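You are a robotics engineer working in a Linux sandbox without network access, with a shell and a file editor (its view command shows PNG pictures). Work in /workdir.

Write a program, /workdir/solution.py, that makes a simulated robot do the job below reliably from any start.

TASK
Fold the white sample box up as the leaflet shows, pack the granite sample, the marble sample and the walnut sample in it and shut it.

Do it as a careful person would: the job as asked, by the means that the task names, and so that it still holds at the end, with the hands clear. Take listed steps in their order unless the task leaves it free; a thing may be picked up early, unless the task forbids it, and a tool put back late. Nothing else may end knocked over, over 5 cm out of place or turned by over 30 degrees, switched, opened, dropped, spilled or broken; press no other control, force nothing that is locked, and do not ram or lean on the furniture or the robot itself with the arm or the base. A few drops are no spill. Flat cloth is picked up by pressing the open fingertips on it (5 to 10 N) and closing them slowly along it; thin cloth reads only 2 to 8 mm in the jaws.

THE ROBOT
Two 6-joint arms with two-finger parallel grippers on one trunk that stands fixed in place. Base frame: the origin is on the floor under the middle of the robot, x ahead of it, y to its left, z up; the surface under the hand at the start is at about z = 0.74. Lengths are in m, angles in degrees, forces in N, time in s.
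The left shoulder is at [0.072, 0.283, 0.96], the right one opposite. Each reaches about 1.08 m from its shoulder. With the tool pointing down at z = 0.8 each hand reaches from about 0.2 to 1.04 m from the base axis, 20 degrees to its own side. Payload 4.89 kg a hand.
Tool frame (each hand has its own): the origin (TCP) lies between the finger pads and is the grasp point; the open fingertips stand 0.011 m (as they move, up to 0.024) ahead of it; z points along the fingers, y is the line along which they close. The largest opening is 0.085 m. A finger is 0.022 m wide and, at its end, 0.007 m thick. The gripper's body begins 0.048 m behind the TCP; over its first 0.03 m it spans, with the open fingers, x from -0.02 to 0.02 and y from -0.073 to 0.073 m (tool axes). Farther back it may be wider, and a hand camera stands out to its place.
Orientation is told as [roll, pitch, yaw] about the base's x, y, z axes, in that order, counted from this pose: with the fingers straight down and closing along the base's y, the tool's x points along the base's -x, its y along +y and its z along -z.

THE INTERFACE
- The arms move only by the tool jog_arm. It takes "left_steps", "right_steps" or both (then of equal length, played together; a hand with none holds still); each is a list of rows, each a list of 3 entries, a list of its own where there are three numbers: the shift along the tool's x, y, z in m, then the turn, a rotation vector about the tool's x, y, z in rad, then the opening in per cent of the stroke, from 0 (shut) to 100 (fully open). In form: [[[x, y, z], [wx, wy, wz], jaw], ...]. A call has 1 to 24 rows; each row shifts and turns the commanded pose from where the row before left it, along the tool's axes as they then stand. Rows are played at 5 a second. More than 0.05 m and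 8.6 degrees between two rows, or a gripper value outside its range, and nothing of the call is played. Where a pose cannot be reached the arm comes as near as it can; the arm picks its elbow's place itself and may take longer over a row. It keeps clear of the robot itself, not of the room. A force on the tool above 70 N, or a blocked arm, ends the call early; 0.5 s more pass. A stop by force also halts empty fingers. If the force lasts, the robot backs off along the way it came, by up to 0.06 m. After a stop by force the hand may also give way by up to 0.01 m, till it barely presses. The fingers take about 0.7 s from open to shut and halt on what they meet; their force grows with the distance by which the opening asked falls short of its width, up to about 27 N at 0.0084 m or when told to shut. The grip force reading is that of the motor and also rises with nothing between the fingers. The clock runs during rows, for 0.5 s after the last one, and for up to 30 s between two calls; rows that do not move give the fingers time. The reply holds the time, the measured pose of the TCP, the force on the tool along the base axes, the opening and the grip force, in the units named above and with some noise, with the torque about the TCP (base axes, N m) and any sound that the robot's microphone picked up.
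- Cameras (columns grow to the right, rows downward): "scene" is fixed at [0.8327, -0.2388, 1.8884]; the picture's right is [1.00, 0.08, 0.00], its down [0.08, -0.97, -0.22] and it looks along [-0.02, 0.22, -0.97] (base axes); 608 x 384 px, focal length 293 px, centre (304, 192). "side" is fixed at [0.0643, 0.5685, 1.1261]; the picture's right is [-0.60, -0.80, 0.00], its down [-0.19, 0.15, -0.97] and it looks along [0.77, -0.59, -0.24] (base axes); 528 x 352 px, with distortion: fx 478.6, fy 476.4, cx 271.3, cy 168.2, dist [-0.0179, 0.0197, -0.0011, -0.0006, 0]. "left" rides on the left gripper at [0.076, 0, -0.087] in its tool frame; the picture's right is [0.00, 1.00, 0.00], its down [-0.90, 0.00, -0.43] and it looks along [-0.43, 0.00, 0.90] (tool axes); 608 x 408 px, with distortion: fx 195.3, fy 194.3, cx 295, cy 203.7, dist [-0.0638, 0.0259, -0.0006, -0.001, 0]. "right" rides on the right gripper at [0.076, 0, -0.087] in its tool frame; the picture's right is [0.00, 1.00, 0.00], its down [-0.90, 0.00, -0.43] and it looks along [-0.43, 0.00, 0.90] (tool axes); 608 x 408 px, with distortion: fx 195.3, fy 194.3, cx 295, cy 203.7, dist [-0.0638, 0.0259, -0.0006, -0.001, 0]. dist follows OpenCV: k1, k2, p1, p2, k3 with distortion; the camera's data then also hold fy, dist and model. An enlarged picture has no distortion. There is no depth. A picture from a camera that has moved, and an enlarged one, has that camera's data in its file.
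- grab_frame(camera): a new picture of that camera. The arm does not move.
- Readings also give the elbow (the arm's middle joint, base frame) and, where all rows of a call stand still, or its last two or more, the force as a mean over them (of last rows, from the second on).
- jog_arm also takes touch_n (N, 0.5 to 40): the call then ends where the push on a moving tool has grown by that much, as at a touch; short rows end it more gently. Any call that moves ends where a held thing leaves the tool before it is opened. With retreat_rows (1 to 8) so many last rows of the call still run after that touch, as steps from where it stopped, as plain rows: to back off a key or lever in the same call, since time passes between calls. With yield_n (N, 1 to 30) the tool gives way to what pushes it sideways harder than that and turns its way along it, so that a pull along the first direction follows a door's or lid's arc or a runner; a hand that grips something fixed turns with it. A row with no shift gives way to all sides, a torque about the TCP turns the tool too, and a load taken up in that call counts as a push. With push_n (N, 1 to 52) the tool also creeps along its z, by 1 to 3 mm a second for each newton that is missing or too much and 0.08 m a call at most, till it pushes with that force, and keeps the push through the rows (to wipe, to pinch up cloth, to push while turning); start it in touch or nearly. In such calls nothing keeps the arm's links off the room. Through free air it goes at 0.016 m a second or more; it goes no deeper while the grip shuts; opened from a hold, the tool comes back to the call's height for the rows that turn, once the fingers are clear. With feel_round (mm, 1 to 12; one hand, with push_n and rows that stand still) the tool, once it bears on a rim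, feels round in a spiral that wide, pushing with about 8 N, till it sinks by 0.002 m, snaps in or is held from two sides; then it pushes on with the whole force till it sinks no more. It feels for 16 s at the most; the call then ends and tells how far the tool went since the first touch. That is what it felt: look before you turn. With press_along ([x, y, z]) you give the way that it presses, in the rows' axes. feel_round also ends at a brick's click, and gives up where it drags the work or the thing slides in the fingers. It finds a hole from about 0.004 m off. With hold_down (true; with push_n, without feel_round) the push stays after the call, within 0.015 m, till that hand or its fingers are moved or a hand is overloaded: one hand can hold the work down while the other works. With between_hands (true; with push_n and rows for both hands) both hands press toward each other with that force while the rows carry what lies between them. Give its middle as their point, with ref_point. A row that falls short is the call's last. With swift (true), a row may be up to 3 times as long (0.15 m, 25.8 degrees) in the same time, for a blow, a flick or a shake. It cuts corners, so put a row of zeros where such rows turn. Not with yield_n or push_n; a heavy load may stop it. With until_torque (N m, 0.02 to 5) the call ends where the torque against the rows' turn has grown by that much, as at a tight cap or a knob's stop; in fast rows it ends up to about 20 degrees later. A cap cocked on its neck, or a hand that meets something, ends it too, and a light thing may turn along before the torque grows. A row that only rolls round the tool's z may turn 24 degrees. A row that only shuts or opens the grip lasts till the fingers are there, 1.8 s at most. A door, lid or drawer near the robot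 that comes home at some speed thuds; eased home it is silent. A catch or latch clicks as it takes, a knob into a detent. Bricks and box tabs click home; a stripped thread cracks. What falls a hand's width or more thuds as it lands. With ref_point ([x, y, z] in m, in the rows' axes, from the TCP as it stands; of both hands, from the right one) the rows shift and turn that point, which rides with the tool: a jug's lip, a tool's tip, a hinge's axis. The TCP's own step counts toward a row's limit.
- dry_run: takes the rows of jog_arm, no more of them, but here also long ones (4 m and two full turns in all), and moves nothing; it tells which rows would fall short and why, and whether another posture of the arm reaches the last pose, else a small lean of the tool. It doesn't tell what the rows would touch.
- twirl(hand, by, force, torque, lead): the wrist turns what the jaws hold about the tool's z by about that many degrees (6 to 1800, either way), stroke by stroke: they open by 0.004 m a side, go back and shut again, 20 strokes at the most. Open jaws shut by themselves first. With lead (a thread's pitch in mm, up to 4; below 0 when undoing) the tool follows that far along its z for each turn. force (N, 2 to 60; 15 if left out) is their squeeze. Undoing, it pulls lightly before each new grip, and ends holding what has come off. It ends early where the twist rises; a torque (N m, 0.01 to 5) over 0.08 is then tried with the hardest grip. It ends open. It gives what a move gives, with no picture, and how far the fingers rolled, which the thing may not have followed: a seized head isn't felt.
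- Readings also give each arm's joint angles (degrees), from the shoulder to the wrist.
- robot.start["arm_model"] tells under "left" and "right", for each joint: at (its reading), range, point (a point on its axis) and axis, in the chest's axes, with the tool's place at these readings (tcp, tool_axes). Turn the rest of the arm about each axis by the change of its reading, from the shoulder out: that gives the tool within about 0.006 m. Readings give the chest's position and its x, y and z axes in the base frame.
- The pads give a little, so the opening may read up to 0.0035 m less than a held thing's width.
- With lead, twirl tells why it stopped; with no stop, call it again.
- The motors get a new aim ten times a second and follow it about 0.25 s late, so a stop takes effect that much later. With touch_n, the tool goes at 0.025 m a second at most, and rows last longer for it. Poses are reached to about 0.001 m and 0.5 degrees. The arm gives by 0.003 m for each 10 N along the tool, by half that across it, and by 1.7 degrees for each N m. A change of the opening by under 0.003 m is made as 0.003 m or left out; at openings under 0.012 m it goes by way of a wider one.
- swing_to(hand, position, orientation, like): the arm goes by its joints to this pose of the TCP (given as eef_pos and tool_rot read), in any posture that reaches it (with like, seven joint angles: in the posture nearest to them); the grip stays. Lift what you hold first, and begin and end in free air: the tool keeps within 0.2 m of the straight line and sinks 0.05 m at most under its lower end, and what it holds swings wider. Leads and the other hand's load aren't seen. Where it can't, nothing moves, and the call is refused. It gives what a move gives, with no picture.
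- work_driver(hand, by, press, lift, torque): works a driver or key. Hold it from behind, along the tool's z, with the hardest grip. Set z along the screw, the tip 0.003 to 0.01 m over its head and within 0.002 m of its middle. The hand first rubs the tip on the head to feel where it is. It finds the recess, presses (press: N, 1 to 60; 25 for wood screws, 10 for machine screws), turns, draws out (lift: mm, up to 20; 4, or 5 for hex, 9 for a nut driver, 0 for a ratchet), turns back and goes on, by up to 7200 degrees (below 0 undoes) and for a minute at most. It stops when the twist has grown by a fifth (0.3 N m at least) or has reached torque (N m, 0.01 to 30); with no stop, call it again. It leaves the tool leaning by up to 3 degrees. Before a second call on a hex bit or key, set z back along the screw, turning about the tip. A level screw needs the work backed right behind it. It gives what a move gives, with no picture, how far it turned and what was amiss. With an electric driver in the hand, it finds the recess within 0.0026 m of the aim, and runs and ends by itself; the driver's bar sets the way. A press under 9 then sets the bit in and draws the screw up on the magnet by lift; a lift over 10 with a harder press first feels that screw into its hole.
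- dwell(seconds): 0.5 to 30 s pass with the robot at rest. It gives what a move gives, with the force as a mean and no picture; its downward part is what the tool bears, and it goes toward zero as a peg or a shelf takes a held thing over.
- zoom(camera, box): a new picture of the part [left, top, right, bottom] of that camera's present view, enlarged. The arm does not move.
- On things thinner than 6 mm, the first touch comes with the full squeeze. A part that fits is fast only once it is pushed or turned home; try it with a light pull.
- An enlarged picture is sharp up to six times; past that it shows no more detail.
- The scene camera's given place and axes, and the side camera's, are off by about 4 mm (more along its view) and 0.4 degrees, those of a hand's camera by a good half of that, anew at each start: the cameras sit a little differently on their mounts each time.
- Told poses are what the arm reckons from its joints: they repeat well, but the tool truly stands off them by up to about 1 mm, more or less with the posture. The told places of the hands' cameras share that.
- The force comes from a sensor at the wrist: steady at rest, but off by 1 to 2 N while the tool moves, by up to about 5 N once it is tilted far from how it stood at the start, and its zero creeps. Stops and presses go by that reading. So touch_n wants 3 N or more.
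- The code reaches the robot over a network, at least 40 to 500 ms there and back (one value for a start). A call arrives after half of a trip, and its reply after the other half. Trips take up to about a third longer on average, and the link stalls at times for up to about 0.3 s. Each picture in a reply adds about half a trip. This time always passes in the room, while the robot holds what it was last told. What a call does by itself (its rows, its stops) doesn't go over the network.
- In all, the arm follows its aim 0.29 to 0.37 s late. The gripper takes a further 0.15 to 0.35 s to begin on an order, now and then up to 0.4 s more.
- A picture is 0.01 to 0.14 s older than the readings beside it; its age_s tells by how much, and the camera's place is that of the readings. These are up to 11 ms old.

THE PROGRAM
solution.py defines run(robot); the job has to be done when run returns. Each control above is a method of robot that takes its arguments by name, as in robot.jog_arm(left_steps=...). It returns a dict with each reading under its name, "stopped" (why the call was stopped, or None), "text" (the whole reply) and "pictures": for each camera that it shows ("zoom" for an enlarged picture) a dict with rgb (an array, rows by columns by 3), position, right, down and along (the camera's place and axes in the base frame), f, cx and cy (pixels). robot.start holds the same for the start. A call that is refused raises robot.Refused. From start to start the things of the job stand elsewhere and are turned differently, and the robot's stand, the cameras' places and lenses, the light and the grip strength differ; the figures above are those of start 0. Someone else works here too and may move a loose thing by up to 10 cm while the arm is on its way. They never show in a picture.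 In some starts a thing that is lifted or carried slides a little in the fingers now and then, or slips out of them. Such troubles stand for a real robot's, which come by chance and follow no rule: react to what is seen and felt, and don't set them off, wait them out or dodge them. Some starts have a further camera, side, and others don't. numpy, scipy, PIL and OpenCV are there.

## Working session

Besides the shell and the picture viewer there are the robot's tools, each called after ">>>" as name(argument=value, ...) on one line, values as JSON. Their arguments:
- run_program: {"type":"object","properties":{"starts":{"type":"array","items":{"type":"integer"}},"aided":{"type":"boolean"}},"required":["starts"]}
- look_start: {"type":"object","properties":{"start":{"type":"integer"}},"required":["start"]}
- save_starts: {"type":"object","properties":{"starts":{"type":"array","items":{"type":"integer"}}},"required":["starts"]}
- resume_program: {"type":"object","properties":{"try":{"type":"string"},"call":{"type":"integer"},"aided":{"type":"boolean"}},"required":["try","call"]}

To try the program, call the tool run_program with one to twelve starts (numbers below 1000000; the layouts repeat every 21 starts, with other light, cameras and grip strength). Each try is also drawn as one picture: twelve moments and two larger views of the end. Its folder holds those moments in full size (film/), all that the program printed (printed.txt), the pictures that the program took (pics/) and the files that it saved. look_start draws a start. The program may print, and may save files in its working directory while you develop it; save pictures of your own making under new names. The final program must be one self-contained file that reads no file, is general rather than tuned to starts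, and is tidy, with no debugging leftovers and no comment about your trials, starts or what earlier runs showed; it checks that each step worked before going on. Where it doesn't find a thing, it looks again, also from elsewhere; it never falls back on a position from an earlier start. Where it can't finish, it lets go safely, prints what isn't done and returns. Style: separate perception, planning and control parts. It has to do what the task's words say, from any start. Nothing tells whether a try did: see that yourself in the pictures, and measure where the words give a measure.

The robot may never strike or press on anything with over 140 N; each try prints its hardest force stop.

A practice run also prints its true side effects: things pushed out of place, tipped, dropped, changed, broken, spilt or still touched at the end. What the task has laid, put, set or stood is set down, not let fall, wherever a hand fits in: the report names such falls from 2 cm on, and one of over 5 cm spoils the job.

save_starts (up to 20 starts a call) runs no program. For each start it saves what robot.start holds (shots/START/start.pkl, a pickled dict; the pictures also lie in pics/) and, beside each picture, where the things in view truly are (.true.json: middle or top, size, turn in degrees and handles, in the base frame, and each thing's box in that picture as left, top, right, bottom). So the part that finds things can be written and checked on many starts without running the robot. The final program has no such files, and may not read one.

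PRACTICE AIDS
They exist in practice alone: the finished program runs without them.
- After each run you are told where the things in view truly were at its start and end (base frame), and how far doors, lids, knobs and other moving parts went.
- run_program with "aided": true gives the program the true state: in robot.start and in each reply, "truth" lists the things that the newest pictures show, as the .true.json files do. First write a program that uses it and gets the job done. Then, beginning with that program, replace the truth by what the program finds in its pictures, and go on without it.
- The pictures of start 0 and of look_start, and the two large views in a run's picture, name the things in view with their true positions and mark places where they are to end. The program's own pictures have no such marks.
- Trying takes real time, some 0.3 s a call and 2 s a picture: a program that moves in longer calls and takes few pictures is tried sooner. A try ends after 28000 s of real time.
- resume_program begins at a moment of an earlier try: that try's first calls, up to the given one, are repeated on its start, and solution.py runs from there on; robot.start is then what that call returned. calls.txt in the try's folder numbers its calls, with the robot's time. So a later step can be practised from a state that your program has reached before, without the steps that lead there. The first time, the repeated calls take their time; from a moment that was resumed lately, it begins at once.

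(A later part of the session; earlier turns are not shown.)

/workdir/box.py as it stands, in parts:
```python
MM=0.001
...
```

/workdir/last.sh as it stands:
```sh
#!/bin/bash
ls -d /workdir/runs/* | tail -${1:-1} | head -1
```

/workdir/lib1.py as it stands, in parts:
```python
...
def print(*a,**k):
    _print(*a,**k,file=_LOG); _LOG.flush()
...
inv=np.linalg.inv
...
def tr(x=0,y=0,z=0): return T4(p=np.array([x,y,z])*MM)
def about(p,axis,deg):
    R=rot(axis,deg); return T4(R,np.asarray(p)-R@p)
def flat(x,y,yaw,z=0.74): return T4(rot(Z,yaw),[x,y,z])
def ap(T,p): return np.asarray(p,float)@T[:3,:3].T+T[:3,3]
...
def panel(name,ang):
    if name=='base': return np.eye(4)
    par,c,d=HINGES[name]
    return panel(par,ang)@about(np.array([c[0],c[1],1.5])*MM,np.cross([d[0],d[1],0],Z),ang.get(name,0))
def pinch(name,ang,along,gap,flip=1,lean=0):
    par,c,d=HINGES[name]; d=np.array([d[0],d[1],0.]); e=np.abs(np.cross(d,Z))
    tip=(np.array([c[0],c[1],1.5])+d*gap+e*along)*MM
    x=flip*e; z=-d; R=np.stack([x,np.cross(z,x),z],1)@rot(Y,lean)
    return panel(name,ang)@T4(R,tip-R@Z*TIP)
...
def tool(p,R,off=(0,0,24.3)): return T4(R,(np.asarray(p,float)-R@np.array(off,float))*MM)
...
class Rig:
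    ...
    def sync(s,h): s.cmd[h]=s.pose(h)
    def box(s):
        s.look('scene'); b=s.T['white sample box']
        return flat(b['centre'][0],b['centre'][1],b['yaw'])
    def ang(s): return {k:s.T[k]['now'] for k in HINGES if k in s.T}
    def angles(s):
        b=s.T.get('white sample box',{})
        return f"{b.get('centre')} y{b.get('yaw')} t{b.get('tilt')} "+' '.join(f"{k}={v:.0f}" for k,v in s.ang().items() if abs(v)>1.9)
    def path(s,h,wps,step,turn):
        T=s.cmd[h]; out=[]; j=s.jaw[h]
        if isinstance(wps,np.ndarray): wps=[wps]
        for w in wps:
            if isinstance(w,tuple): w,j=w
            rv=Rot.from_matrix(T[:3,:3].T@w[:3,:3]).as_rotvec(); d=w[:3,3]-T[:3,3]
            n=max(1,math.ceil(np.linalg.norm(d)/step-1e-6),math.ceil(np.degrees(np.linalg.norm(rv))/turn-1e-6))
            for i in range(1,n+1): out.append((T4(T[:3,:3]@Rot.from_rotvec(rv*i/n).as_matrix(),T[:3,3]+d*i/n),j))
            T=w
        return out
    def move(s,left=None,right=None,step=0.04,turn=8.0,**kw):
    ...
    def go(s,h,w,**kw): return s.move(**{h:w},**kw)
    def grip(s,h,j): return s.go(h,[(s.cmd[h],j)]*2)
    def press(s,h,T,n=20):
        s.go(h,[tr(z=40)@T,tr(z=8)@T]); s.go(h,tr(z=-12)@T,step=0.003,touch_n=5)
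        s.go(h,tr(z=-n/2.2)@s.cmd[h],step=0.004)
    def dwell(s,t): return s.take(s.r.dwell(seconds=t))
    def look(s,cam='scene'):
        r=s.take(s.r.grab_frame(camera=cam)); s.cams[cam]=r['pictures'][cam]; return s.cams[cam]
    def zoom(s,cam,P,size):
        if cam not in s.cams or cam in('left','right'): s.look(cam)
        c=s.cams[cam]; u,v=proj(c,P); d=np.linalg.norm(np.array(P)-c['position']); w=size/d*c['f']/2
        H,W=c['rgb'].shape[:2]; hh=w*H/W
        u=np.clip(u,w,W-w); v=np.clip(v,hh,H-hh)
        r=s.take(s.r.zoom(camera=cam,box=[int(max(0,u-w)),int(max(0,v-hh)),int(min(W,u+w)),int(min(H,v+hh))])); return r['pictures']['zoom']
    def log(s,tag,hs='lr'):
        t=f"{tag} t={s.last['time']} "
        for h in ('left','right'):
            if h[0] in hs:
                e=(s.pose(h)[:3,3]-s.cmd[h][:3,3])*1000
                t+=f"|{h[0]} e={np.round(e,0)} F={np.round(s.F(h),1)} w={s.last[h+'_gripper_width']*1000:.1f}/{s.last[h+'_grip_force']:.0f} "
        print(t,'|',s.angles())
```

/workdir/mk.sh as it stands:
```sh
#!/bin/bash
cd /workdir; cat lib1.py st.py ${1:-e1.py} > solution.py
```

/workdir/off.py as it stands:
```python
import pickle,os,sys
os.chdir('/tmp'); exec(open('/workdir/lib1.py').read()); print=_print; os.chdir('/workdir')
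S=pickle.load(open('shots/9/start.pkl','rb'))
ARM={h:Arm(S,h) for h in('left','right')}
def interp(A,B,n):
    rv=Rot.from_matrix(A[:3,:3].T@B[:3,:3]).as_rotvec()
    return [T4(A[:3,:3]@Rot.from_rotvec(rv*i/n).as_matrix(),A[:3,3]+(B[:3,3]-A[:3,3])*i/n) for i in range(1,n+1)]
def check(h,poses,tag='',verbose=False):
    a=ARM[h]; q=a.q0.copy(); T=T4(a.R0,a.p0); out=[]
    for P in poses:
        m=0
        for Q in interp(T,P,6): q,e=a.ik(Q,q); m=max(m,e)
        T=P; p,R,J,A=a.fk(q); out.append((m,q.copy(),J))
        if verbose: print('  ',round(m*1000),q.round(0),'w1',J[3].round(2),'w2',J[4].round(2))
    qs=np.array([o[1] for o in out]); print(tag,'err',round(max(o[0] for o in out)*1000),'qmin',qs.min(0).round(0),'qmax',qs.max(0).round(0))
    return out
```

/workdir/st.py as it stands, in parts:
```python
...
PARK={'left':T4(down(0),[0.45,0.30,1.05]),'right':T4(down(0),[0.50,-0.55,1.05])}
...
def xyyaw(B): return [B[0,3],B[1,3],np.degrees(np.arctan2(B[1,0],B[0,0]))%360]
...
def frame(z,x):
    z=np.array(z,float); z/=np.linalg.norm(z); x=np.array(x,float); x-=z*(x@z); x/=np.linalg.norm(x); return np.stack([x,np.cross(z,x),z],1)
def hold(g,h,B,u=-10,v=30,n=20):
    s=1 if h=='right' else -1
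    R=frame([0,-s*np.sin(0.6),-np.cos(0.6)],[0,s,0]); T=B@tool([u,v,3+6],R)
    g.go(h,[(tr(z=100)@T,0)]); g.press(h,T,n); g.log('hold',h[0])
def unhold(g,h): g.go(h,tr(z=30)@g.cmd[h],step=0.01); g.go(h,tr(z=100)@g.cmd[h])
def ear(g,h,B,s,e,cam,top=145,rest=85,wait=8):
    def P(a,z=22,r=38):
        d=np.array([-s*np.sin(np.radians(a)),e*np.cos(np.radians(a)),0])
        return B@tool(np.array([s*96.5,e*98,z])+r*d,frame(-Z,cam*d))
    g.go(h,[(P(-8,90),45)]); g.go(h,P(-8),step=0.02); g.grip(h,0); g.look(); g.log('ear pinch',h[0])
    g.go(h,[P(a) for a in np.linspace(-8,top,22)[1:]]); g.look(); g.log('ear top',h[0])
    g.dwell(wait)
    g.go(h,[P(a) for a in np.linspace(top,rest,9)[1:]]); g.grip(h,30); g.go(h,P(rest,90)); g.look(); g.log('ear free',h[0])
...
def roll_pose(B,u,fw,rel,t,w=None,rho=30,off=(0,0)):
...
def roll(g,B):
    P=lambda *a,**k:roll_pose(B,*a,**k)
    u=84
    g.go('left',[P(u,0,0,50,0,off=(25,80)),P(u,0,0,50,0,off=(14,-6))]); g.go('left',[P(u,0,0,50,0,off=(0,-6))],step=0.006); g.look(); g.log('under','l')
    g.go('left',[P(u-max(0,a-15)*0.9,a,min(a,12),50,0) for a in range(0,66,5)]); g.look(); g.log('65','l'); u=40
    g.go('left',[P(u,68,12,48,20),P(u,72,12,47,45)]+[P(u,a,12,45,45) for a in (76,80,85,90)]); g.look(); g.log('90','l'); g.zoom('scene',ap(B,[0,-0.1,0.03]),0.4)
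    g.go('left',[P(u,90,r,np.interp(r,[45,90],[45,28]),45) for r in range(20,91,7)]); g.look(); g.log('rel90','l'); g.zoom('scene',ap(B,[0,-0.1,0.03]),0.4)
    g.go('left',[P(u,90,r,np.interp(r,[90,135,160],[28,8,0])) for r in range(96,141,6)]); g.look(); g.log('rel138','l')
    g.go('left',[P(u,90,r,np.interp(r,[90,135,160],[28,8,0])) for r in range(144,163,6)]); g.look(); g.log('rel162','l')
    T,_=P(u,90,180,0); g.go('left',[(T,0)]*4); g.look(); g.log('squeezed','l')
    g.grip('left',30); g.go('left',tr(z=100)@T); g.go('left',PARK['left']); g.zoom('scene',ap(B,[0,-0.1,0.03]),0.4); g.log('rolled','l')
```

>>> resume_program(try="runs/017_start9", call=81, aided=true)

```text
start 9: the program ran to its end; ended at 185 s after 15 calls; force stops 0; side effects: sample box is still touched; picture: runs/018_start9/film.png
truly, at the start (base frame, m): white sample box middle [0.778, -0.201, 0.741], turned 178.0 degrees; granite sample middle [0.66, 0.168, 0.75], turned -73.0 degrees; white sample box inside top [0.778, -0.202, 0.743], turned 178.0 degrees; marble sample middle [0.778, 0.126, 0.75], turned 118.0 degrees; walnut sample middle [0.931, 0.078, 0.75], turned 153.0 degrees; white sample box right back ear middle [0.655, -0.318, 0.741], turned to 0.0 degrees (shut 90.0, open 0.0); white sample box right side middle [0.66, -0.196, 0.741], turned to 0.0 degrees (shut 90.0, open 0.0); white sample box back wall middle [0.773, -0.324, 0.741], turned to -0.0 degrees (shut 90.0, open 0.0); white sample box right lid wing middle [0.659, -0.44, 0.741], turned to 0.0 degrees (shut 90.0, open 0.0); white sample box right front ear middle [0.665, -0.071, 0.741], turned to 0.0 degrees (shut 90.0, open 0.0); white sample box lid middle [0.768, -0.442,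 0.741], turned to 0.0 degrees (shut 90.0, open 0.0); white sample box front wall middle [0.783, -0.078, 0.741], turned to -0.0 degrees (shut 90.0, open 0.0); white sample box wall top middle [0.784, -0.053, 0.741], turned to 0.0 degrees (shut 90.0, open 0.0); white sample box left back ear middle [0.89, -0.328, 0.741], turned to 0.0 degrees (shut 90.0, open 0.0); white sample box left side middle [0.896, -0.206, 0.741], turned to 0.0 degrees (shut 90.0, open 0.0); white sample box inner wall middle [0.785, -0.028, 0.741], turned to 0.0 degrees (shut 90.0, open 0.0)
truly, at the end (base frame, m): white sample box middle [0.669, -0.257, 0.741], turned 179.0 degrees; granite sample middle [0.66, 0.168, 0.75], turned -73.0 degrees; white sample box inside top [0.669, -0.259, 0.743], turned 179.0 degrees; marble sample middle [0.778, 0.126, 0.75], turned 118.0 degrees; walnut sample middle [0.931, 0.078, 0.75], turned 153.0 degrees; white sample box back wall middle [0.668, -0.38, 0.741], turned to -0.0 degrees (shut 90.0, open 0.0); white sample box left side middle [0.767, -0.258, 0.763], turned to 86.9 degrees (shut 90.0, open 0.0); white sample box left back ear middle [0.77, -0.38, 0.763], turned to -10.1 degrees (shut 90.0, open 0.0); white sample box right side middle [0.571, -0.256, 0.763], turned to 85.1 degrees (shut 90.0, open 0.0); white sample box right back ear middle [0.566, -0.379, 0.763], turned to -7.5 degrees (shut 90.0, open 0.0); white sample box inner wall middle [0.67, -0.148, 0.792], turned to 46.2 degrees (shut 90.0, open 0.0); white sample box left front ear middle [0.74, -0.158, 0.764], turned to 85.6 degrees (shut 90.0, open 0.0); white sample box front wall middle [0.67, -0.142, 0.758], turned to 50.2 degrees (shut 90.0, open 0.0); white sample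 box right front ear middle [0.598, -0.156, 0.765], turned to 85.9 degrees (shut 90.0, open 0.0); white sample box wall top middle [0.67, -0.129, 0.778], turned to 53.7 degrees (shut 90.0, open 0.0); white sample box lid middle [0.667, -0.498, 0.741], turned to 0.0 degrees (shut 90.0, open 0.0)
truly, parts that move: white sample box right back ear turns from 90 (shut) to 0 (open) degrees: 0 at the start, -7.5 to 0 on the way, -7.5 at the end; white sample box right side turns from 90 (shut) to 0 (open) degrees: 0 at the start, 0 to 90.1 on the way, 85.1 at the end; white sample box back wall turns from 90 (shut) to 0 (open) degrees: -0 at the start, -0 to 1.3 on the way, -0 at the end; white sample box right lid wing turns from 90 (shut) to 0 (open) degrees: 0 at the start, 0 to 0 on the way, 0 at the end; white sample box right front ear turns from 90 (shut) to 0 (open) degrees: 0 at the start, 0 to 96.5 on the way, 85.9 at the end; white sample box lid turns from 90 (shut) to 0 (open) degrees: 0 at the start, 0 to 0 on the way, 0 at the end; white sample box front wall turns from 90 (shut) to 0 (open) degrees: -0 at the start, -0 to 90.9 on the way, 50.2 at the end; white sample box wall top turns from 90 (shut) to 0 (open) degrees: 0 at the start, 0 to 97.8 on the way, 53.7 at the end
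```

```bash
cd /workdir; D=$(./last.sh); cat $D/log.txt; tail -3 $D/calls.txt | cut -c1-100
```

```text
   NOTE 170.0 taken
[[-1.      0.0035 -0.0018  0.6295]
 [ 0.0035  0.9999 -0.0105 -0.1684]
 [ 0.0017 -0.0105 -0.9999  0.7846]
 [ 0.      0.      0.      1.    ]]
[[-0.9998  0.0175 -0.      0.6307]
 [ 0.0175  0.9998 -0.     -0.1631]
 [ 0.     -0.     -1.      0.7791]
 [ 0.      0.      0.      1.    ]]
squeezed t=171.8 |l e=[0. 0. 2.] F=[-0.6 -0.8  4.7] w=16.8/40  | [0.67, -0.259, 0.742] y179.0 t0 RS=89 LS=89 RFE=90 LFE=90 RBE=-8 LBE=-10 FW=88 WT=90 IW=72
squeezed t=174.5 |l e=[0. 1. 2.] F=[-1.2  0.6  4.5] w=16.8/38  | [0.67, -0.259, 0.742] y179.0 t0 RS=89 LS=89 RFE=90 LFE=90 RBE=-8 LBE=-10 FW=88 WT=88 IW=74
up2 t=175.5 |l e=[0. 0. 1.] F=[-0.3  0.8  1.2] w=16.3/38  | [0.67, -0.26, 0.742] y179.0 t0 RS=89 LS=89 RFE=90 LFE=90 RBE=-8 LBE=-10 FW=88 WT=87 IW=75
up4 t=176.5 |l e=[-0. -0.  1.] F=[-0.4  0.2  1.2] w=16.1/36  | [0.67, -0.26, 0.743] y179.0 t1 RS=89 LS=89 RFE=90 LFE=90 RBE=-8 LBE=-10 FW=88 WT=85 IW=79
up6 t=178.4 |l e=[-1. -0.  1.] F=[ 0.2 -1.7 -0.2] w=14.7/32  | [0.669, -0.26, 0.744] y179.0 t1 RS=89 LS=89 RFE=90 LFE=90 RBE=-8 LBE=-10 FW=88 WT=80 IW=86
rolled t=184.9 |l e=[-3. -2.  1.] F=[ 0.1 -0.8 -0.5] w=25.5/0  | [0.669, -0.257, 0.741] y179.0 t0 RS=85 LS=87 RFE=86 LFE=86 RBE=-8 LBE=-10 FW=50 WT=54 IW=46
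94 181.3 s jog_arm
95 184.9 s jog_arm
96 184.9 s zoom
```

```bash
cd /workdir; cat > e1.py <<'E'
def test(g):
    B=g.box()
    T,_=roll_pose(B,40,90,180,0); T=B@tr(y=3)@inv(B)@tr(z=1)@T
    g.go('left',[(T,0)]*2); g.look(); g.log('squeezed','l')
    piv=ap(B,np.array([40,-103,15])*MM); ax=B[:3,0]
    for k in (4,8,12,16,20,12,4,0,-6,0):
        g.go('left',about(piv,ax,k)@T); g.look(); g.log(f'tilt{k}','l')
    g.grip('left',30); g.look(); g.log('open','l'); g.go('left',tr(z=100)@T); g.go('left',PARK['left']); g.zoom('scene',ap(B,[0,-0.1,0.03]),0.4); g.log('rolled','l')
def run(robot):
    g=Rig(robot)
    try: test(g)
    except Abort as e: print('ABORT',e); g.look('scene'); g.log('abort')
E
./mk.sh; python3 -c "
exec(open('/workdir/off.py').read())
B=flat(.67,-.26,180); print(about([0,0,0],B[:3,0],10)@np.array([0,0,1,0]))"
```

```text
[0.     0.1736 0.9848 0.    ]
```

>>> resume_program(try="runs/017_start9", call=81, aided=true)

```text
start 9: the program ran to its end; ended at 190 s after 28 calls; force stops 0; side effects: sample box is still touched; picture: runs/019_start9/film.png
truly, at the start (base frame, m): white sample box middle [0.778, -0.201, 0.741], turned 178.0 degrees; granite sample middle [0.66, 0.168, 0.75], turned -73.0 degrees; white sample box inside top [0.778, -0.202, 0.743], turned 178.0 degrees; marble sample middle [0.778, 0.126, 0.75], turned 118.0 degrees; walnut sample middle [0.931, 0.078, 0.75], turned 153.0 degrees; white sample box right back ear middle [0.655, -0.318, 0.741], turned to 0.0 degrees (shut 90.0, open 0.0); white sample box right side middle [0.66, -0.196, 0.741], turned to 0.0 degrees (shut 90.0, open 0.0); white sample box back wall middle [0.773, -0.324, 0.741], turned to -0.0 degrees (shut 90.0, open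 0.0); white sample box right lid wing middle [0.659, -0.44, 0.741], turned to 0.0 degrees (shut 90.0, open 0.0); white sample box right front ear middle [0.665, -0.071, 0.741], turned to 0.0 degrees (shut 90.0, open 0.0); white sample box lid middle [0.768, -0.442, 0.741], turned to 0.0 degrees (shut 90.0, open 0.0); white sample box front wall middle [0.783, -0.078, 0.741], turned to -0.0 degrees (shut 90.0, open 0.0); white sample box wall top middle [0.784, -0.053, 0.741], turned to 0.0 degrees (shut 90.0, open 0.0); white sample box left back ear middle [0.89, -0.328, 0.741], turned to 0.0 degrees (shut 90.0, open 0.0); white sample box left side middle [0.896, -0.206, 0.741], turned to 0.0 degrees (shut 90.0, open 0.0); white sample box inner wall middle [0.785, -0.028, 0.741], turned to 0.0 degrees (shut 90.0, open 0.0)
truly, at the end (base frame, m): white sample box middle [0.67, -0.266, 0.741], turned 179.0 degrees; granite sample middle [0.66, 0.168, 0.75], turned -73.0 degrees; white sample box inside top [0.67, -0.267, 0.743], turned 179.0 degrees; marble sample middle [0.778, 0.126, 0.75], turned 118.0 degrees; walnut sample middle [0.931, 0.078, 0.75], turned 153.0 degrees; white sample box back wall middle [0.668, -0.389, 0.741], turned to -0.0 degrees (shut 90.0, open 0.0); white sample box left side middle [0.768, -0.267, 0.763], turned to 86.9 degrees (shut 90.0, open 0.0); white sample box right side middle [0.572, -0.264, 0.763], turned to 85.1 degrees (shut 90.0, open 0.0); white sample box left back ear middle [0.77, -0.389, 0.763], turned to -10.1 degrees (shut 90.0, open 0.0); white sample box right back ear middle [0.567, -0.386, 0.763], turned to -7.5 degrees (shut 90.0, open 0.0); white sample box inner wall middle [0.671, -0.16, 0.787], turned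 to 63.0 degrees (shut 90.0, open 0.0); white sample box left front ear middle [0.742, -0.166, 0.764], turned to 85.6 degrees (shut 90.0, open 0.0); white sample box front wall middle [0.672, -0.151, 0.758], turned to 51.6 degrees (shut 90.0, open 0.0); white sample box right front ear middle [0.6, -0.164, 0.765], turned to 85.9 degrees (shut 90.0, open 0.0); white sample box wall top middle [0.672, -0.138, 0.779], turned to 52.3 degrees (shut 90.0, open 0.0); white sample box lid middle [0.666, -0.507, 0.741], turned to -0.0 degrees (shut 90.0, open 0.0)
truly, parts that move: white sample box right back ear turns from 90 (shut) to 0 (open) degrees: 0 at the start, -7.5 to 0 on the way, -7.5 at the end; white sample box right side turns from 90 (shut) to 0 (open) degrees: 0 at the start, 0 to 89.4 on the way, 85.1 at the end; white sample box back wall turns from 90 (shut) to 0 (open) degrees: -0 at the start, -1.5 to -0 on the way, -0 at the end; white sample box right lid wing turns from 90 (shut) to 0 (open) degrees: 0 at the start, 0 to 0 on the way, 0 at the end; white sample box right front ear turns from 90 (shut) to 0 (open) degrees: 0 at the start, 0 to 90.1 on the way, 85.9 at the end; white sample box lid turns from 90 (shut) to 0 (open) degrees: 0 at the start, -0.8 to 0.1 on the way, -0 at the end; white sample box front wall turns from 90 (shut) to 0 (open) degrees: -0 at the start, -0 to 90.6 on the way, 51.6 at the end; white sample box wall top turns from 90 (shut) to 0 (open) degrees: 0 at the start, 0 to 93.6 on the way, 52.3 at the end
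```

```bash
cd /workdir; D=$(./last.sh); cat $D/log.txt | sed 's/RBE=-8 LBE=-10//'; tail -3 $D/calls.txt | cut -c1-100
```

```text
   NOTE 170.0 taken
squeezed t=171.8 |l e=[ 0. -1.  5.] F=[-1.8 -0.6  5.9] w=16.8/39  | [0.67, -0.263, 0.742] y179.0 t0 RS=89 LS=89 RFE=90  FW=88 WT=89 IW=72
tilt4 t=172.9 |l e=[ 0. -0.  5.] F=[-0.4 -1.6  6.9] w=14.7/30  | [0.67, -0.263, 0.742] y179.0 t0 RS=89 LS=89 RFE=90  FW=88 WT=80 IW=86
tilt8 t=174.5 |l e=[0. 0. 4.] F=[ 0.5 -1.2  6.2] w=12.0/43  | [0.67, -0.263, 0.742] y179.0 t0 RS=89 LS=89 RFE=90  FW=89 WT=72 IW=101
tilt12 t=175.5 |l e=[0. 0. 4.] F=[ 0.8 -4.   6.8] w=12.4/42  | [0.67, -0.263, 0.743] y179.0 t1 RS=89 LS=89 RFE=90  FW=89 WT=70 IW=104
tilt16 t=176.5 |l e=[ 0. -1.  4.] F=[ 0.9 -7.4  7.1] w=13.6/43  | [0.67, -0.263, 0.744] y179.0 t1 RS=89 LS=89 RFE=90  FW=89 WT=63 IW=106
tilt20 t=177.5 |l e=[-0. -1.  5.] F=[ 0.8 -6.4  7.2] w=14.7/43  | [0.67, -0.263, 0.744] y179.0 t1 RS=89 LS=89 RFE=90  FW=89 WT=56 IW=110
tilt12 t=178.5 |l e=[0. 0. 4.] F=[ 0.1 -1.9  6.3] w=12.9/43  | [0.67, -0.263, 0.743] y179.0 t1 RS=89 LS=89 RFE=90  FW=89 WT=69 IW=104
tilt4 t=179.4 |l e=[1. 0. 5.] F=[0.1 0.5 6.6] w=11.5/42  | [0.671, -0.264, 0.741] y179.0 t0 RS=89 LS=89 RFE=90  FW=89 WT=71 IW=104
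tilt0 t=180.4 |l e=[1. 0. 5.] F=[-1.6  1.8  9.3] w=11.3/43  | [0.671, -0.265, 0.741] y179.0 t0 RS=88 LS=88 RFE=90  FW=90 WT=70 IW=106
tilt-6 t=181.4 |l e=[ 1. -0.  6.] F=[1.2 2.1 5.6] w=10.3/42  | [0.671, -0.266, 0.742] y179.0 t0 RS=88 LS=88 RFE=90  FW=91 WT=74 IW=106
tilt0 t=182.4 |l e=[ 0. -0.  5.] F=[ 2.5 -3.3  6.9] w=9.2/44  | [0.67, -0.266, 0.742] y179.0 t0 RS=88 LS=88 RFE=90  FW=90 WT=70 IW=110
open t=185.4 |l e=[-1.  0.  5.] F=[-0.3 -0.5 -0.1] w=25.3/0  | [0.67, -0.266, 0.741] y179.0 t0 RS=88 LS=88 RFE=90  FW=90 WT=70 IW=108
rolled t=190.3 |l e=[-2. -1.  1.] F=[ 0.3 -1.2 -0.6] w=25.3/0  | [0.67, -0.266, 0.741] y179.0 t0 RS=85 LS=87 RFE=86 LFE=86  FW=52 WT=52 IW=63
107 186.8 s jog_arm
108 190.3 s jog_arm
109 190.3 s zoom
```

```bash
cd /workdir; cat > e1.py <<'E'
def test(g):
    B=g.box()
    T,_=roll_pose(B,40,90,180,0); T=B@tr(y=3)@inv(B)@tr(z=1)@T
    r=g.go('left',[(T,0)]*2); print(r['text'],r['stopped']); g.look(); g.log('squeezed','l'); g.sync('left')
    piv=ap(B,np.array([40,-103,15])*MM); ax=B[:3,0]
    for k in (5,10,0,-6,-12,-18,0):
        r=g.go('left',about(piv,ax,k)@T); g.look(); g.log(f'tilt{k}','l')
    g.grip('left',30); g.look(); g.log('open','l'); g.dwell(5); g.zoom('scene',ap(B,[0,-0.1,0.03]),0.3); g.look(); g.log('open','l')
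def run(robot):
    g=Rig(robot)
    try: test(g)
    except Abort as e: print('ABORT',e); g.look('scene'); g.log('abort')
E
./mk.sh
```

```text
(no output)
```

>>> resume_program(try="runs/017_start9", call=81, aided=true)

```text
start 9: the program ran to its end; ended at 190 s after 22 calls; force stops 0; side effects: sample box is still touched; picture: runs/020_start9/film.png
truly, at the start (base frame, m): white sample box middle [0.778, -0.201, 0.741], turned 178.0 degrees; granite sample middle [0.66, 0.168, 0.75], turned -73.0 degrees; white sample box inside top [0.778, -0.202, 0.743], turned 178.0 degrees; marble sample middle [0.778, 0.126, 0.75], turned 118.0 degrees; walnut sample middle [0.931, 0.078, 0.75], turned 153.0 degrees; white sample box right back ear middle [0.655, -0.318, 0.741], turned to 0.0 degrees (shut 90.0, open 0.0); white sample box right side middle [0.66, -0.196, 0.741], turned to 0.0 degrees (shut 90.0, open 0.0); white sample box back wall middle [0.773, -0.324, 0.741], turned to -0.0 degrees (shut 90.0, open 0.0); white sample box right lid wing middle [0.659, -0.44, 0.741], turned to 0.0 degrees (shut 90.0, open 0.0); white sample box right front ear middle [0.665, -0.071, 0.741], turned to 0.0 degrees (shut 90.0, open 0.0); white sample box lid middle [0.768, -0.442, 0.741], turned to 0.0 degrees (shut 90.0, open 0.0); white sample box front wall middle [0.783, -0.078, 0.741], turned to -0.0 degrees (shut 90.0, open 0.0); white sample box wall top middle [0.784, -0.053, 0.741], turned to 0.0 degrees (shut 90.0, open 0.0); white sample box left back ear middle [0.89, -0.328, 0.741], turned to 0.0 degrees (shut 90.0, open 0.0); white sample box left side middle [0.896, -0.206, 0.741], turned to 0.0 degrees (shut 90.0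, open 0.0); white sample box inner wall middle [0.785, -0.028, 0.741], turned to 0.0 degrees (shut 90.0, open 0.0)
truly, at the end (base frame, m): white sample box middle [0.669, -0.265, 0.741], turned 179.0 degrees; granite sample middle [0.66, 0.168, 0.75], turned -73.0 degrees; white sample box inside top [0.669, -0.267, 0.743], turned 179.0 degrees; marble sample middle [0.778, 0.126, 0.75], turned 118.0 degrees; walnut sample middle [0.931, 0.078, 0.75], turned 153.0 degrees; white sample box right front ear middle [0.601, -0.165, 0.764], turned to 89.5 degrees (shut 90.0, open 0.0); white sample box wall top middle [0.671, -0.167, 0.785], turned to 80.1 degrees (shut 90.0, open 0.0); white sample box inner wall middle [0.671, -0.171, 0.765], turned to 98.8 degrees (shut 90.0, open 0.0); white sample box front wall middle [0.671, -0.164, 0.763], turned to 89.4 degrees (shut 90.0, open 0.0); white sample box back wall middle [0.666, -0.389, 0.741], turned to -0.0 degrees (shut 90.0, open 0.0); white sample box left side middle [0.766, -0.267, 0.763], turned to 88.7 degrees (shut 90.0, open 0.0); white sample box right side middle [0.572, -0.263, 0.763], turned to 88.7 degrees (shut 90.0, open 0.0); white sample box left back ear middle [0.768, -0.39, 0.763], turned to -10.1 degrees (shut 90.0, open 0.0); white sample box right back ear middle [0.566, -0.386, 0.763], turned to -7.5 degrees (shut 90.0, open 0.0); white sample box lid middle [0.664, -0.507, 0.741], turned to 0.0 degrees (shut 90.0, open 0.0); white sample box left lid wing middle [0.772, -0.512, 0.742], turned to 0.8 degrees (shut 90.0, open 0.0)
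truly, parts that move: white sample box right back ear turns from 90 (shut) to 0 (open) degrees: 0 at the start, -7.5 to 0 on the way, -7.5 at the end; white sample box right side turns from 90 (shut) to 0 (open) degrees: 0 at the start, 0 to 89.4 on the way, 88.7 at the end; white sample box back wall turns from 90 (shut) to 0 (open) degrees: -0 at the start, -0.3 to -0 on the way, -0 at the end; white sample box right lid wing turns from 90 (shut) to 0 (open) degrees: 0 at the start, 0 to 0 on the way, 0 at the end; white sample box right front ear turns from 90 (shut) to 0 (open) degrees: 0 at the start, 0 to 91.4 on the way, 89.5 at the end; white sample box lid turns from 90 (shut) to 0 (open) degrees: 0 at the start, 0 to 0.1 on the way, 0 at the end; white sample box front wall turns from 90 (shut) to 0 (open) degrees: -0 at the start, -0 to 90.7 on the way, 89.4 at the end; white sample box wall top turns from 90 (shut) to 0 (open) degrees: 0 at the start, 0 to 93.6 on the way, 80.1 at the end
```

```bash
cd /workdir; D=$(./last.sh); cat $D/log.txt | sed 's/RBE=-8 LBE=-10//' | grep -v "^right_\|^chest"; tail -3 $D/calls.txt | cut -c1-100
```

```text
   NOTE 170.0 taken
time: 171.8
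left_eef_pos: [0.6311, -0.1669, 0.7851]
left_tool_rot: [-0.9, 0.2, -0.7]
left_contact_force: [-1.8, -0.6, 5.9]
left_ft_torque: [-0.48, -0.65, 0.09]
left_gripper_width: 0.0168
left_grip_force: 38.7
left_joint angles: [36.1, 56.1, 0.0, 59.6, 116.1, 89.2, 35.4]
left_elbow: [0.3409, 0.206, 1.197]
left joints allow a turn about the tool's z of: [210.0, -140.0]
squeezed t=171.8 |l e=[ 0. -1.  5.] F=[-1.8 -0.6  5.9] w=16.8/39  | [0.67, -0.263, 0.742] y179.0 t0 RS=89 LS=89 RFE=90  FW=88 WT=89 IW=72
tilt5 t=172.8 |l e=[ 0. -1.  5.] F=[-0.9 -3.9 16.3] w=14.7/30  | [0.67, -0.264, 0.742] y179.0 t0 RS=89 LS=89 RFE=90  FW=88 WT=80 IW=86
tilt10 t=174.5 |l e=[ 0. -0.  4.] F=[-0.9 -3.2 13.7] w=12.4/43  | [0.67, -0.263, 0.742] y179.0 t0 RS=89 LS=89 RFE=90  FW=89 WT=72 IW=100
tilt0 t=175.7 |l e=[0. 1. 5.] F=[-1.8  1.6 15.6] w=12.4/42  | [0.67, -0.263, 0.741] y179.0 t0 RS=88 LS=88 RFE=90  FW=90 WT=70 IW=103
tilt-6 t=176.7 |l e=[1. 1. 5.] F=[-1.5  4.4 16.1] w=13.6/42  | [0.67, -0.264, 0.741] y179.0 t0 RS=88 LS=88 RFE=91  FW=91 WT=69 IW=104
   NOTE 178.3 heard: click, click
tilt-12 t=178.3 |l e=[1. 0. 5.] F=[-3.4  2.4 18.4] w=13.1/43  | [0.671, -0.267, 0.741] y179.0 t0 RS=89 LS=89 RFE=90  FW=91 WT=80 IW=101
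tilt-18 t=179.3 |l e=[ 2. -0.  6.] F=[-0.8  4.6 20.1] w=15.6/43  | [0.671, -0.269, 0.742] y179.0 t0 RS=89 LS=89 RFE=90  FW=91 WT=82 IW=98
tilt0 t=181.4 |l e=[-0. -0.  2.] F=[ 0.4 -2.5  7.8] w=9.7/42  | [0.669, -0.266, 0.741] y179.0 t0 RS=89 LS=89 RFE=90  FW=90 WT=80 IW=100
open t=184.3 |l e=[-1.  1.  2.] F=[ 0.4 -1.5 -0.5] w=25.3/0  | [0.669, -0.265, 0.741] y179.0 t0 RS=89 LS=89 RFE=90  FW=89 WT=80 IW=99
open t=189.9 |l e=[-1.  1.  2.] F=[ 0.4 -1.5 -0.6] w=25.3/0  | [0.669, -0.265, 0.741] y179.0 t0 RS=89 LS=89 RFE=90  FW=89 WT=80 IW=99
101 189.9 s dwell
102 190.0 s zoom
103 190.1 s grab_frame
```

```bash
cd /workdir
cat > /tmp/a.py <<'E'
exec(open('/workdir/off.py').read()); exec(open('/workdir/st.py').read())
B=flat(0.667,-0.265,180)
for lean in(45,55):
  W=lambda n,bw,a,gap=22:B@pinch(n,{'BW':bw,n:a},10,gap,-1,lean)
  check('right',[W('RW',50,0,70),W('RW',0,0,70),W('RW',0,0),W('RW',45,0),W('RW',90,0),W('RW',50,0),W('RW',50,70),W('RW',50,145)],'RW',lean==55)
  check('right',[W('LW',50,90,90),W('LW',50,0,60),W('LW',50,0),W('LW',50,70),W('LW',50,145)],'LW',lean==55)
for lean in(0,35):
 for fl in (1,-1):
  F=lambda bw,a,gap=22:B@pinch('FL',{'BW':bw,'FL':a},0,gap,fl,lean*-fl)
  check('right',[F(50,0,70),F(50,0),F(40,70),F(30,150)],'FL',lean==35 and fl==-1)
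E
python3 /tmp/a.py
```

```text
RW err 0 qmin [-68.   7.  81.  79.  17. -90.] qmax [-16.  51. 155. 204.  92. 116.]
LW err 928 qmin [-25.  28.   2. -66.  69.  31.] qmax [ -7. 112. 152. 112. 112. 140.]
   0 [-55.   4. 147. 142.  39. -46.] w1 [ 0.19 -0.6   1.04] w2 [ 0.3  -0.52  1.04]
   0 [-65.  51. 118.  79.  30. -90.] w1 [ 0.24 -0.79  0.84] w2 [ 0.35 -0.73  0.84]
   0 [-60.  52. 112.  74.  25. -90.] w1 [ 0.29 -0.8   0.84] w2 [ 0.4  -0.73  0.84]
   0 [-51.  15. 140. 146.  36. -40.] w1 [ 0.24 -0.63  1.02] w2 [ 0.34 -0.55  1.02]
   0 [-14.   3. 144. 182.  82. -12.] w1 [ 0.29 -0.47  1.05] w2 [ 0.32 -0.35  1.05]
   0 [-49.  12. 142. 152.  39. -36.] w1 [ 0.24 -0.61  1.03] w2 [ 0.33 -0.53  1.03]
   0 [-24.   7. 126. 141.  79.  51.] w1 [ 0.37 -0.55  1.12] w2 [ 0.42 -0.44  1.12]
   0 [-21.  31.  86.  85.  85. 113.] w1 [ 0.59 -0.61  1.14] w2 [ 0.64 -0.5   1.14]
RW err 0 qmin [-65.   3.  86.  74.  25. -90.] qmax [-14.  52. 147. 182.  85. 113.]
   0 [-11.  31.  80. 110.  85.  79.] w1 [ 0.64 -0.52  1.18] w2 [ 0.66 -0.4   1.18]
   730 [-27. 112.   2. -66.  62. 138.] w1 [ 0.74 -0.75  0.64] w2 [ 0.79 -0.64  0.64]
   701 [-27. 112.   2. -66.  66. 140.] w1 [ 0.73 -0.76  0.64] w2 [ 0.79 -0.64  0.64]
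   879 [-16. 112.   2. -66.  97.  93.] w1 [ 0.79 -0.62  0.64] w2 [ 0.82 -0.5   0.64]
   916 [-25.  24. 156. -66.  63.  25.] w1 [ 0.22 -0.49  0.96] w2 [ 0.27 -0.37  0.96]
LW err 916 qmin [-27.  24.   2. -66.  62.  25.] qmax [-11. 112. 156. 110.  97. 140.]
FL err 63 qmin [-39.  22.  77.  58.  59. -46.] qmax [  1.  48.  99. 126. 170.  78.]
FL err 268 qmin [ -39.   22.   77.   58.   59. -175.] qmax [   1.   49.   99.  126.  170. -101.]
FL err 0 qmin [-46.  14. 107. 127.  39. -90.] qmax [ -6.  64. 126. 261. 139. -29.]
   197 [ -46.   14.  112.  128.   39. -175.] w1 [ 0.35 -0.72  1.14] w2 [ 0.45 -0.63  1.14]
   194 [ -44.   16.  117.  138.   39. -175.] w1 [ 0.35 -0.69  1.1 ] w2 [ 0.44 -0.6   1.1 ]
   183 [ -23.   17.  126.  182.   92. -175.] w1 [ 0.39 -0.55  1.06] w2 [ 0.44 -0.44  1.06]
   497 [  -6.   64.  107.  261.  139. -175.] w1 [ 0.5  -0.46  0.76] w2 [ 0.51 -0.33  0.76]
FL err 497 qmin [ -46.   14.  107.  128.   39. -175.] qmax [  -6.   64.  126.  261.  139. -175.]
```

```bash
cd /workdir; cat >> off.py <<'E'
def boxpts(lo,hi,d=8):
    g=[np.linspace(a,b,max(2,int((b-a)/d)+2)) for a,b in zip(lo,hi)]
    return np.array(np.meshgrid(*g)).reshape(3,-1).T
def gripper(w=3):
    P=[]; t=24.3-57*(np.cos(np.radians(5.6))-np.sqrt(1-((w/2-5.56)/57)**2))
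    for s in(1,-1):
        P.append(boxpts([-11,w/2,t-38],[11,w/2+7,t])*[1,s,1])
        for k in np.linspace(0,1,8): P.append(boxpts([-14-5*k,w/2+2,-13-52*k],[14+5*k,(w/2+14)*(1-k)+(63+w*0.12)*k,-12-52*k])*[1,s,1])
    P.append(boxpts([-20,-60,-85],[20,60,-62],12)); P.append(boxpts([58,-18,-108],[94,18,-72],12))
    a=np.linspace(0,2*np.pi,16)
    for z in range(-290,-79,15): r=42 if z>-190 else 58; P.append(np.c_[r*np.cos(a),r*np.sin(a),z+0*a])
    return np.vstack(P)*MM
PAN={'base':(-96.5,96.5,-101.6,101.6),'RS':(96.5,139.6,-99,99),'LS':(-139.6,-96.5,-99,99),'RFE':(100,138,-154,-98),'LFE':(-138,-100,-154,-98),'RBE':(100,138,98,148.5),'LBE':(-138,-100,98,148.5),'FW':(-98,98,-144.6,-101.6),'WT':(-96,96,-151.4,-144.6),'IW':(-94,94,-192.5,-151.4),'BW':(-97,97,101.6,144.7),'LID':(-92,92,144.7,337.7),'RW':(92,127.5,155,325),'LW':(-127.5,-92,155,325),'FL':(-85,85,337.7,372)}
def clear(T,B,ang,skip=(),w=3):
    P=ap(T,gripper(w)); out={}
    for n,(a,b,c,d) in PAN.items():
        if n in skip: continue
        Q=ap(inv(B@panel(n,ang)),P)*1000; D=np.maximum(np.array([a,c,0])-Q,Q-np.array([b,d,3])); out[n]=np.linalg.norm(np.maximum(D,0),axis=1).min()
    D=np.c_[0.6-P[:,0],P[:,2]-0.74]*1000; out['table']=np.where(D.max(1)<0,D.max(1),np.linalg.norm(np.maximum(D,0),axis=1)).min()
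    out['leaflet']=((0.97+(P[:,2]-0.74)*0.58-P[:,0])*866).min()
    k=min(out,key=out.get); return round(out[k]),k
E
cat > /tmp/a.py <<'E'
exec(open('/workdir/off.py').read()); exec(open('/workdir/st.py').read())
B=flat(0.667,-0.265,180); A0=dict(RS=90,LS=90,RFE=90,LFE=90,RBE=90,LBE=90,FW=90,WT=90,IW=90)
import io,contextlib
def test(h,name,seq,along,gap,flip,lean,pre={}):
    P=[B@pinch(name,{**A0,**pre,**a},along,gap,flip,lean) for a in seq]; a0={**A0,**pre,**seq[0]}
    with contextlib.redirect_stdout(io.StringIO()): o=check(h,[PARK[h],P[0]@tr(z=-50)]+P)
    q=np.array([x[1] for x in o]); 
    print(name,along,flip,lean,'err',round(max(x[0] for x in o)*1000),'elb',q[:,2].min().round(),q[:,2].max().round(),'w2',q[:,4].min().round(),'j7',q[:,5].min().round(),q[:,5].max().round(),[clear(T,B,{**A0,**pre,**a},(name,)) for T,a in zip(P,seq)])
if __name__=='__main__':
  for bw in(50,):
    for lean in(60,68,75):
      for along in (10,60):
        test('right','LW',[{'BW':bw,'LW':a} for a in(0,60,120,150)],along,22,-1,lean)
  for lean in(30,45): test('right','RW',[{'BW':50,'RW':a} for a in(0,60,120,150)],-10,22,-1,lean,{'FL':92})
  for lean in(20,35,50): test('right','FL',[{'BW':b,'FL':a} for b,a in((50,0),(40,60),(30,120),(30,155))],30,22,1,-lean,{'LW':90})
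E
python3 /tmp/a.py
```

```text
LW 10 -1 60 err 928 elb 2.0 164.0 w2 59.0 j7 -33.0 140.0 [(12, 'LID'), (11, 'LID'), (5, 'LID'), (0, 'LID')]
LW 60 -1 60 err 927 elb 2.0 164.0 w2 58.0 j7 -33.0 139.0 [(12, 'LID'), (11, 'LID'), (5, 'LID'), (0, 'LID')]
LW 10 -1 68 err 0 elb 20.0 109.0 w2 57.0 j7 -33.0 140.0 [(12, 'LID'), (10, 'LID'), (0, 'FL'), (0, 'LID')]
LW 60 -1 68 err 91 elb 2.0 109.0 w2 56.0 j7 -33.0 139.0 [(12, 'LID'), (10, 'LID'), (4, 'FL'), (0, 'LID')]
LW 10 -1 75 err 0 elb 40.0 109.0 w2 56.0 j7 -33.0 142.0 [(11, 'LID'), (10, 'LID'), (0, 'LID'), (0, 'LID')]
LW 60 -1 75 err 0 elb 31.0 109.0 w2 56.0 j7 -33.0 140.0 [(11, 'LID'), (10, 'LID'), (0, 'FL'), (0, 'LID')]
RW -10 -1 30 err 0 elb 70.0 163.0 w2 24.0 j7 -33.0 124.0 [(16, 'LID'), (15, 'LID'), (8, 'LID'), (0, 'LID')]
RW -10 -1 45 err 0 elb 79.0 152.0 w2 33.0 j7 -41.0 119.0 [(14, 'LID'), (13, 'LID'), (6, 'LID'), (0, 'LID')]
FL 30 1 -20 err 0 elb 95.0 121.0 w2 48.0 j7 -103.0 -27.0 [(18, 'LID'), (17, 'LID'), (10, 'LID'), (0, 'LID')]
FL 30 1 -35 err 0 elb 109.0 130.0 w2 39.0 j7 -98.0 -30.0 [(16, 'LID'), (14, 'LID'), (8, 'LID'), (0, 'LID')]
FL 30 1 -50 err 35 elb 109.0 138.0 w2 30.0 j7 -95.0 -18.0 [(13, 'LID'), (12, 'LID'), (6, 'LID'), (0, 'LID')]
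```

```bash
cd /workdir; cp /tmp/a.py /workdir/t_lid.py; cat > /tmp/c.py <<'E'
__name__='x'; exec(open('/workdir/t_lid.py').read())
B=flat(0.73,-0.18,90)
for fl,lean in((-1,0),(-1,20),(1,0),(1,-20)):
    test('right','LW',[{'BW':b,'LW':a} for b,a in((0,0),(50,0),(90,0),(50,0),(50,70),(50,140))],0,24,fl,lean)
for h in('right','left'):
  for fl,lean in((-1,0),(-1,20),(1,0),(1,-20)):
    test(h,'RW',[{'BW':50,'RW':a} for a in(0,70,140)],0,24,fl,lean,{'LW':90})
for h in('right','left'):
  for fl,lean in((-1,0),(-1,20),(1,0),(1,-20),(1,20)):
    test(h,'FL',[{'BW':b,'FL':a} for b,a in((50,0),(40,60),(30,120),(30,145))],0,24,fl,lean,{'LW':90,'RW':90})
E
python3 /tmp/c.py | sed "s/'//g"
```

```text
LW 0 -1 0 err 497 elb 70.0 114.0 w2 27.0 j7 -175.0 -33.0 [(17, table), (24, LID), (24, LID), (24, LID), (22, LID), (7, LID)]
LW 0 -1 20 err 497 elb 89.0 129.0 w2 22.0 j7 -175.0 -33.0 [(20, LID), (20, LID), (20, LID), (20, LID), (19, LID), (5, LID)]
LW 0 1 0 err 0 elb 70.0 114.0 w2 27.0 j7 -90.0 15.0 [(24, LID), (24, LID), (24, LID), (24, LID), (22, LID), (7, LID)]
LW 0 1 -20 err 0 elb 89.0 129.0 w2 22.0 j7 -90.0 35.0 [(20, LID), (20, LID), (20, LID), (20, LID), (19, LID), (5, LID)]
RW 0 -1 0 err 235 elb 9.0 109.0 w2 42.0 j7 -33.0 175.0 [(24, LID), (22, LID), (7, LID)]
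RW 0 -1 20 err 136 elb 57.0 110.0 w2 44.0 j7 -33.0 175.0 [(20, LID), (19, LID), (5, LID)]
RW 0 1 0 err 0 elb 9.0 109.0 w2 42.0 j7 -33.0 40.0 [(24, LID), (22, LID), (7, LID)]
RW 0 1 -20 err 0 elb 57.0 110.0 w2 44.0 j7 -33.0 21.0 [(20, LID), (19, LID), (5, LID)]
RW 0 -1 0 err 681 elb 2.0 115.0 w2 4.0 j7 -164.0 -2.0 [(24, LID), (22, LID), (7, LID)]
RW 0 -1 20 err 696 elb 2.0 124.0 w2 25.0 j7 -153.0 -2.0 [(20, LID), (19, LID), (5, LID)]
RW 0 1 0 err 575 elb 2.0 115.0 w2 -104.0 j7 -161.0 -2.0 [(24, LID), (22, LID), (7, LID)]
RW 0 1 -20 err 696 elb 2.0 124.0 w2 25.0 j7 -2.0 110.0 [(20, LID), (19, LID), (5, LID)]
FL 0 -1 0 err 0 elb 69.0 144.0 w2 81.0 j7 -89.0 -33.0 [(24, LID), (23, LID), (15, LID), (5, LID)]
FL 0 -1 20 err 0 elb 63.0 134.0 w2 90.0 j7 -89.0 -33.0 [(20, LID), (19, LID), (12, LID), (3, LID)]
FL 0 1 0 err 0 elb 69.0 144.0 w2 81.0 j7 -33.0 110.0 [(24, LID), (23, LID), (15, LID), (5, LID)]
FL 0 1 -20 err 0 elb 63.0 134.0 w2 90.0 j7 -33.0 130.0 [(20, LID), (19, LID), (12, LID), (3, LID)]
FL 0 1 20 err 0 elb 79.0 153.0 w2 69.0 j7 -33.0 93.0 [(20, LID), (19, LID), (12, LID), (3, LID)]
FL 0 -1 0 err 585 elb 2.0 115.0 w2 50.0 j7 -2.0 142.0 [(24, LID), (23, LID), (15, LID), (5, LID)]
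FL 0 -1 20 err 0 elb 28.0 115.0 w2 41.0 j7 -2.0 131.0 [(20, LID), (19, LID), (12, LID), (3, LID)]
FL 0 1 0 err 585 elb 2.0 115.0 w2 50.0 j7 -87.0 -2.0 [(24, LID), (23, LID), (15, LID), (5, LID)]
FL 0 1 -20 err 0 elb 29.0 115.0 w2 41.0 j7 -86.0 -2.0 [(20, LID), (19, LID), (12, LID), (3, LID)]
FL 0 1 20 err 670 elb 2.0 115.0 w2 65.0 j7 -86.0 -2.0 [(20, LID), (19, LID), (12, LID), (3, LID)]
```

```bash
cd /workdir; python3 - <<'E'
s=open('st.py').read()
a=s.index("    g.go('left',[P(u,90,r,np.interp(r,[90,135,160]")
s=s[:a]+'''    lock(g,B,u)
def lock(g,B,u=40):
    P=lambda *a,**k:roll_pose(B,*a,**k)
    g.go('left',[P(u,90,r,np.interp(r,[90,135],[28,12]),rho=np.interp(r,[110,150],[30,36])) for r in range(98,156,8)]); g.look(); g.log('rel154','l')
    T=lambda t,z=0:B@tool([u,-98,9+z],frame([0,np.sin(np.radians(t)),-np.cos(np.radians(t))],[1,0,0]))
    for k in range(3):
        heard=''
        for t,z in((12,1),(6,1),(-4,0),(-12,-2),(0,-2)):
            r=g.go('left',[(T(t,z),0)]*2); heard+=r['text']; g.look(); g.log(f'rock {t}','l')
        if 'click' in heard: break
    g.grip('left',25); g.go('left',T(0,60)); g.grip('left',0)
    Q=B@tool([0,-95,46],frame(-Z,[1,0,0])); g.press('left',Q,20); g.look(); g.log('pressed','l')
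    g.go('left',tr(z=80)@Q); g.look(); g.log('locked','l')
def back_ears(g):
    unhold(g,'right'); g.go('right',PARK['right']); B=g.box()
    hold(g,'left',B,0,-20); ear(g,'right',B,1,1,1); ear(g,'right',B,-1,1,-1); unhold(g,'left'); g.move(left=PARK['left'],right=PARK['right']); g.look(); g.log('back ears')
def turn(g,goal=(0.73,-0.18,90)):
    B=g.box(); G=tool([0,-98,22],frame(-Z,[1,0,0])); a=np.array(xyyaw(B)); b=np.array(goal)
    g.go('right',[(tr(z=70)@B@G,45)]); g.go('right',B@G,step=0.02); g.grip('right',0)
    g.go('right',[flat(*(a+(b-a)*k))@G for k in np.linspace(0,1,22)[1:]]); g.grip('right',30); g.go('right',tr(z=100)@g.cmd['right'])
    g.go('right',PARK['right']); g.box(); g.log('turned','r')
def back_wall(g):
    B=g.box(); W=lambda bw,a,gap=24:B@pinch('LW',{'BW':bw,'LW':a},0,gap,1,-20)
    g.go('right',[(W(40,0,100),70),W(0,0,80)]); g.go('right',W(0,0),step=0.02); g.grip('right',0); g.look(); g.log('wing pinch','r')
    g.go('right',[W(b,0) for b in np.linspace(0,92,20)[1:]]); g.look(); g.log('BW up','r'); g.dwell(10)
    g.go('right',[W(b,0) for b in np.linspace(92,52,9)[1:]]); g.grip('right',50); g.go('right',W(52,0,90)); g.go('right',PARK['right']); B=g.box(); g.log('BW free','r')
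    g.zoom('scene',ap(B,[0,0.05,0.05]),0.6)
'''
s=s.replace("R=frame([0,-s*np.sin(0.6),-np.cos(0.6)],[0,s,0])","R=frame([0,-s*np.sin(0.6),-np.cos(0.6)],[0,-s,0])")
open('st.py','w').write(s)
s=open('lib1.py').read()
s=s.replace("""' '.join(f"{k}={v:.0f}" for k,v in s.ang().items() if abs(v)>1.9)""","s.changed()")
s=s.replace("    def path(","""    def changed(s):
        a=s.ang(); p=s.__dict__.setdefault('shown',{}); c={k:v for k,v in a.items() if abs(v-p.get(k,0))>0.9}; p.update(c)
        return ' '.join(f"{k}={v:.0f}" for k,v in c.items())
    def path(""")
open('lib1.py','w').write(s)
E
cat > e1.py <<'E'
def test(g):
    lock(g,g.box()); g.go('left',PARK['left']); back_ears(g); turn(g); back_wall(g)
def run(robot):
    g=Rig(robot)
    try: test(g)
    except Abort as e: print('ABORT',e); g.look('scene'); g.log('abort')
E
./mk.sh; cat > /tmp/c.py <<'E'
exec(open('/workdir/off.py').read()); exec(open('/workdir/st.py').read())
B=flat(0.667,-0.265,180)
for s in(1,-1):
 for cam in(1,-1):
  def P(a,z=22,r=38):
        d=np.array([-s*np.sin(np.radians(a)),np.cos(np.radians(a)),0])
        return B@tool(np.array([s*96.5,98,z])+r*d,frame(-Z,cam*d))
  check('right',[P(a) for a in(-8,60,145)],f'{s} {cam}')
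E
python3 /tmp/c.py
```

```text
1 1 err 340 qmin [ -13.   23.  116.  143.   90. -175.] qmax [ -5.  27. 123. 146.  90. -95.]
1 -1 err 0 qmin [-13.  23. 116. 143.  90. -60.] qmax [ -5.  27. 123. 146.  90.  85.]
-1 1 err 0 qmin [  -9.   39.   86.  128.   90. -107.] qmax [ -4.  43.  93. 132.  90.  51.]
-1 -1 err 294 qmin [ -9.  39.  86. 128.  90.  73.] qmax [ -4.  43.  93. 132.  90. 175.]
```

```bash
cd /workdir; sed -i "s/ear(g,'right',B,1,1,1); ear(g,'right',B,-1,1,-1)/ear(g,'right',B,1,1,-1); ear(g,'right',B,-1,1,1)/" st.py; ./mk.sh
```

```text
(no output)
```

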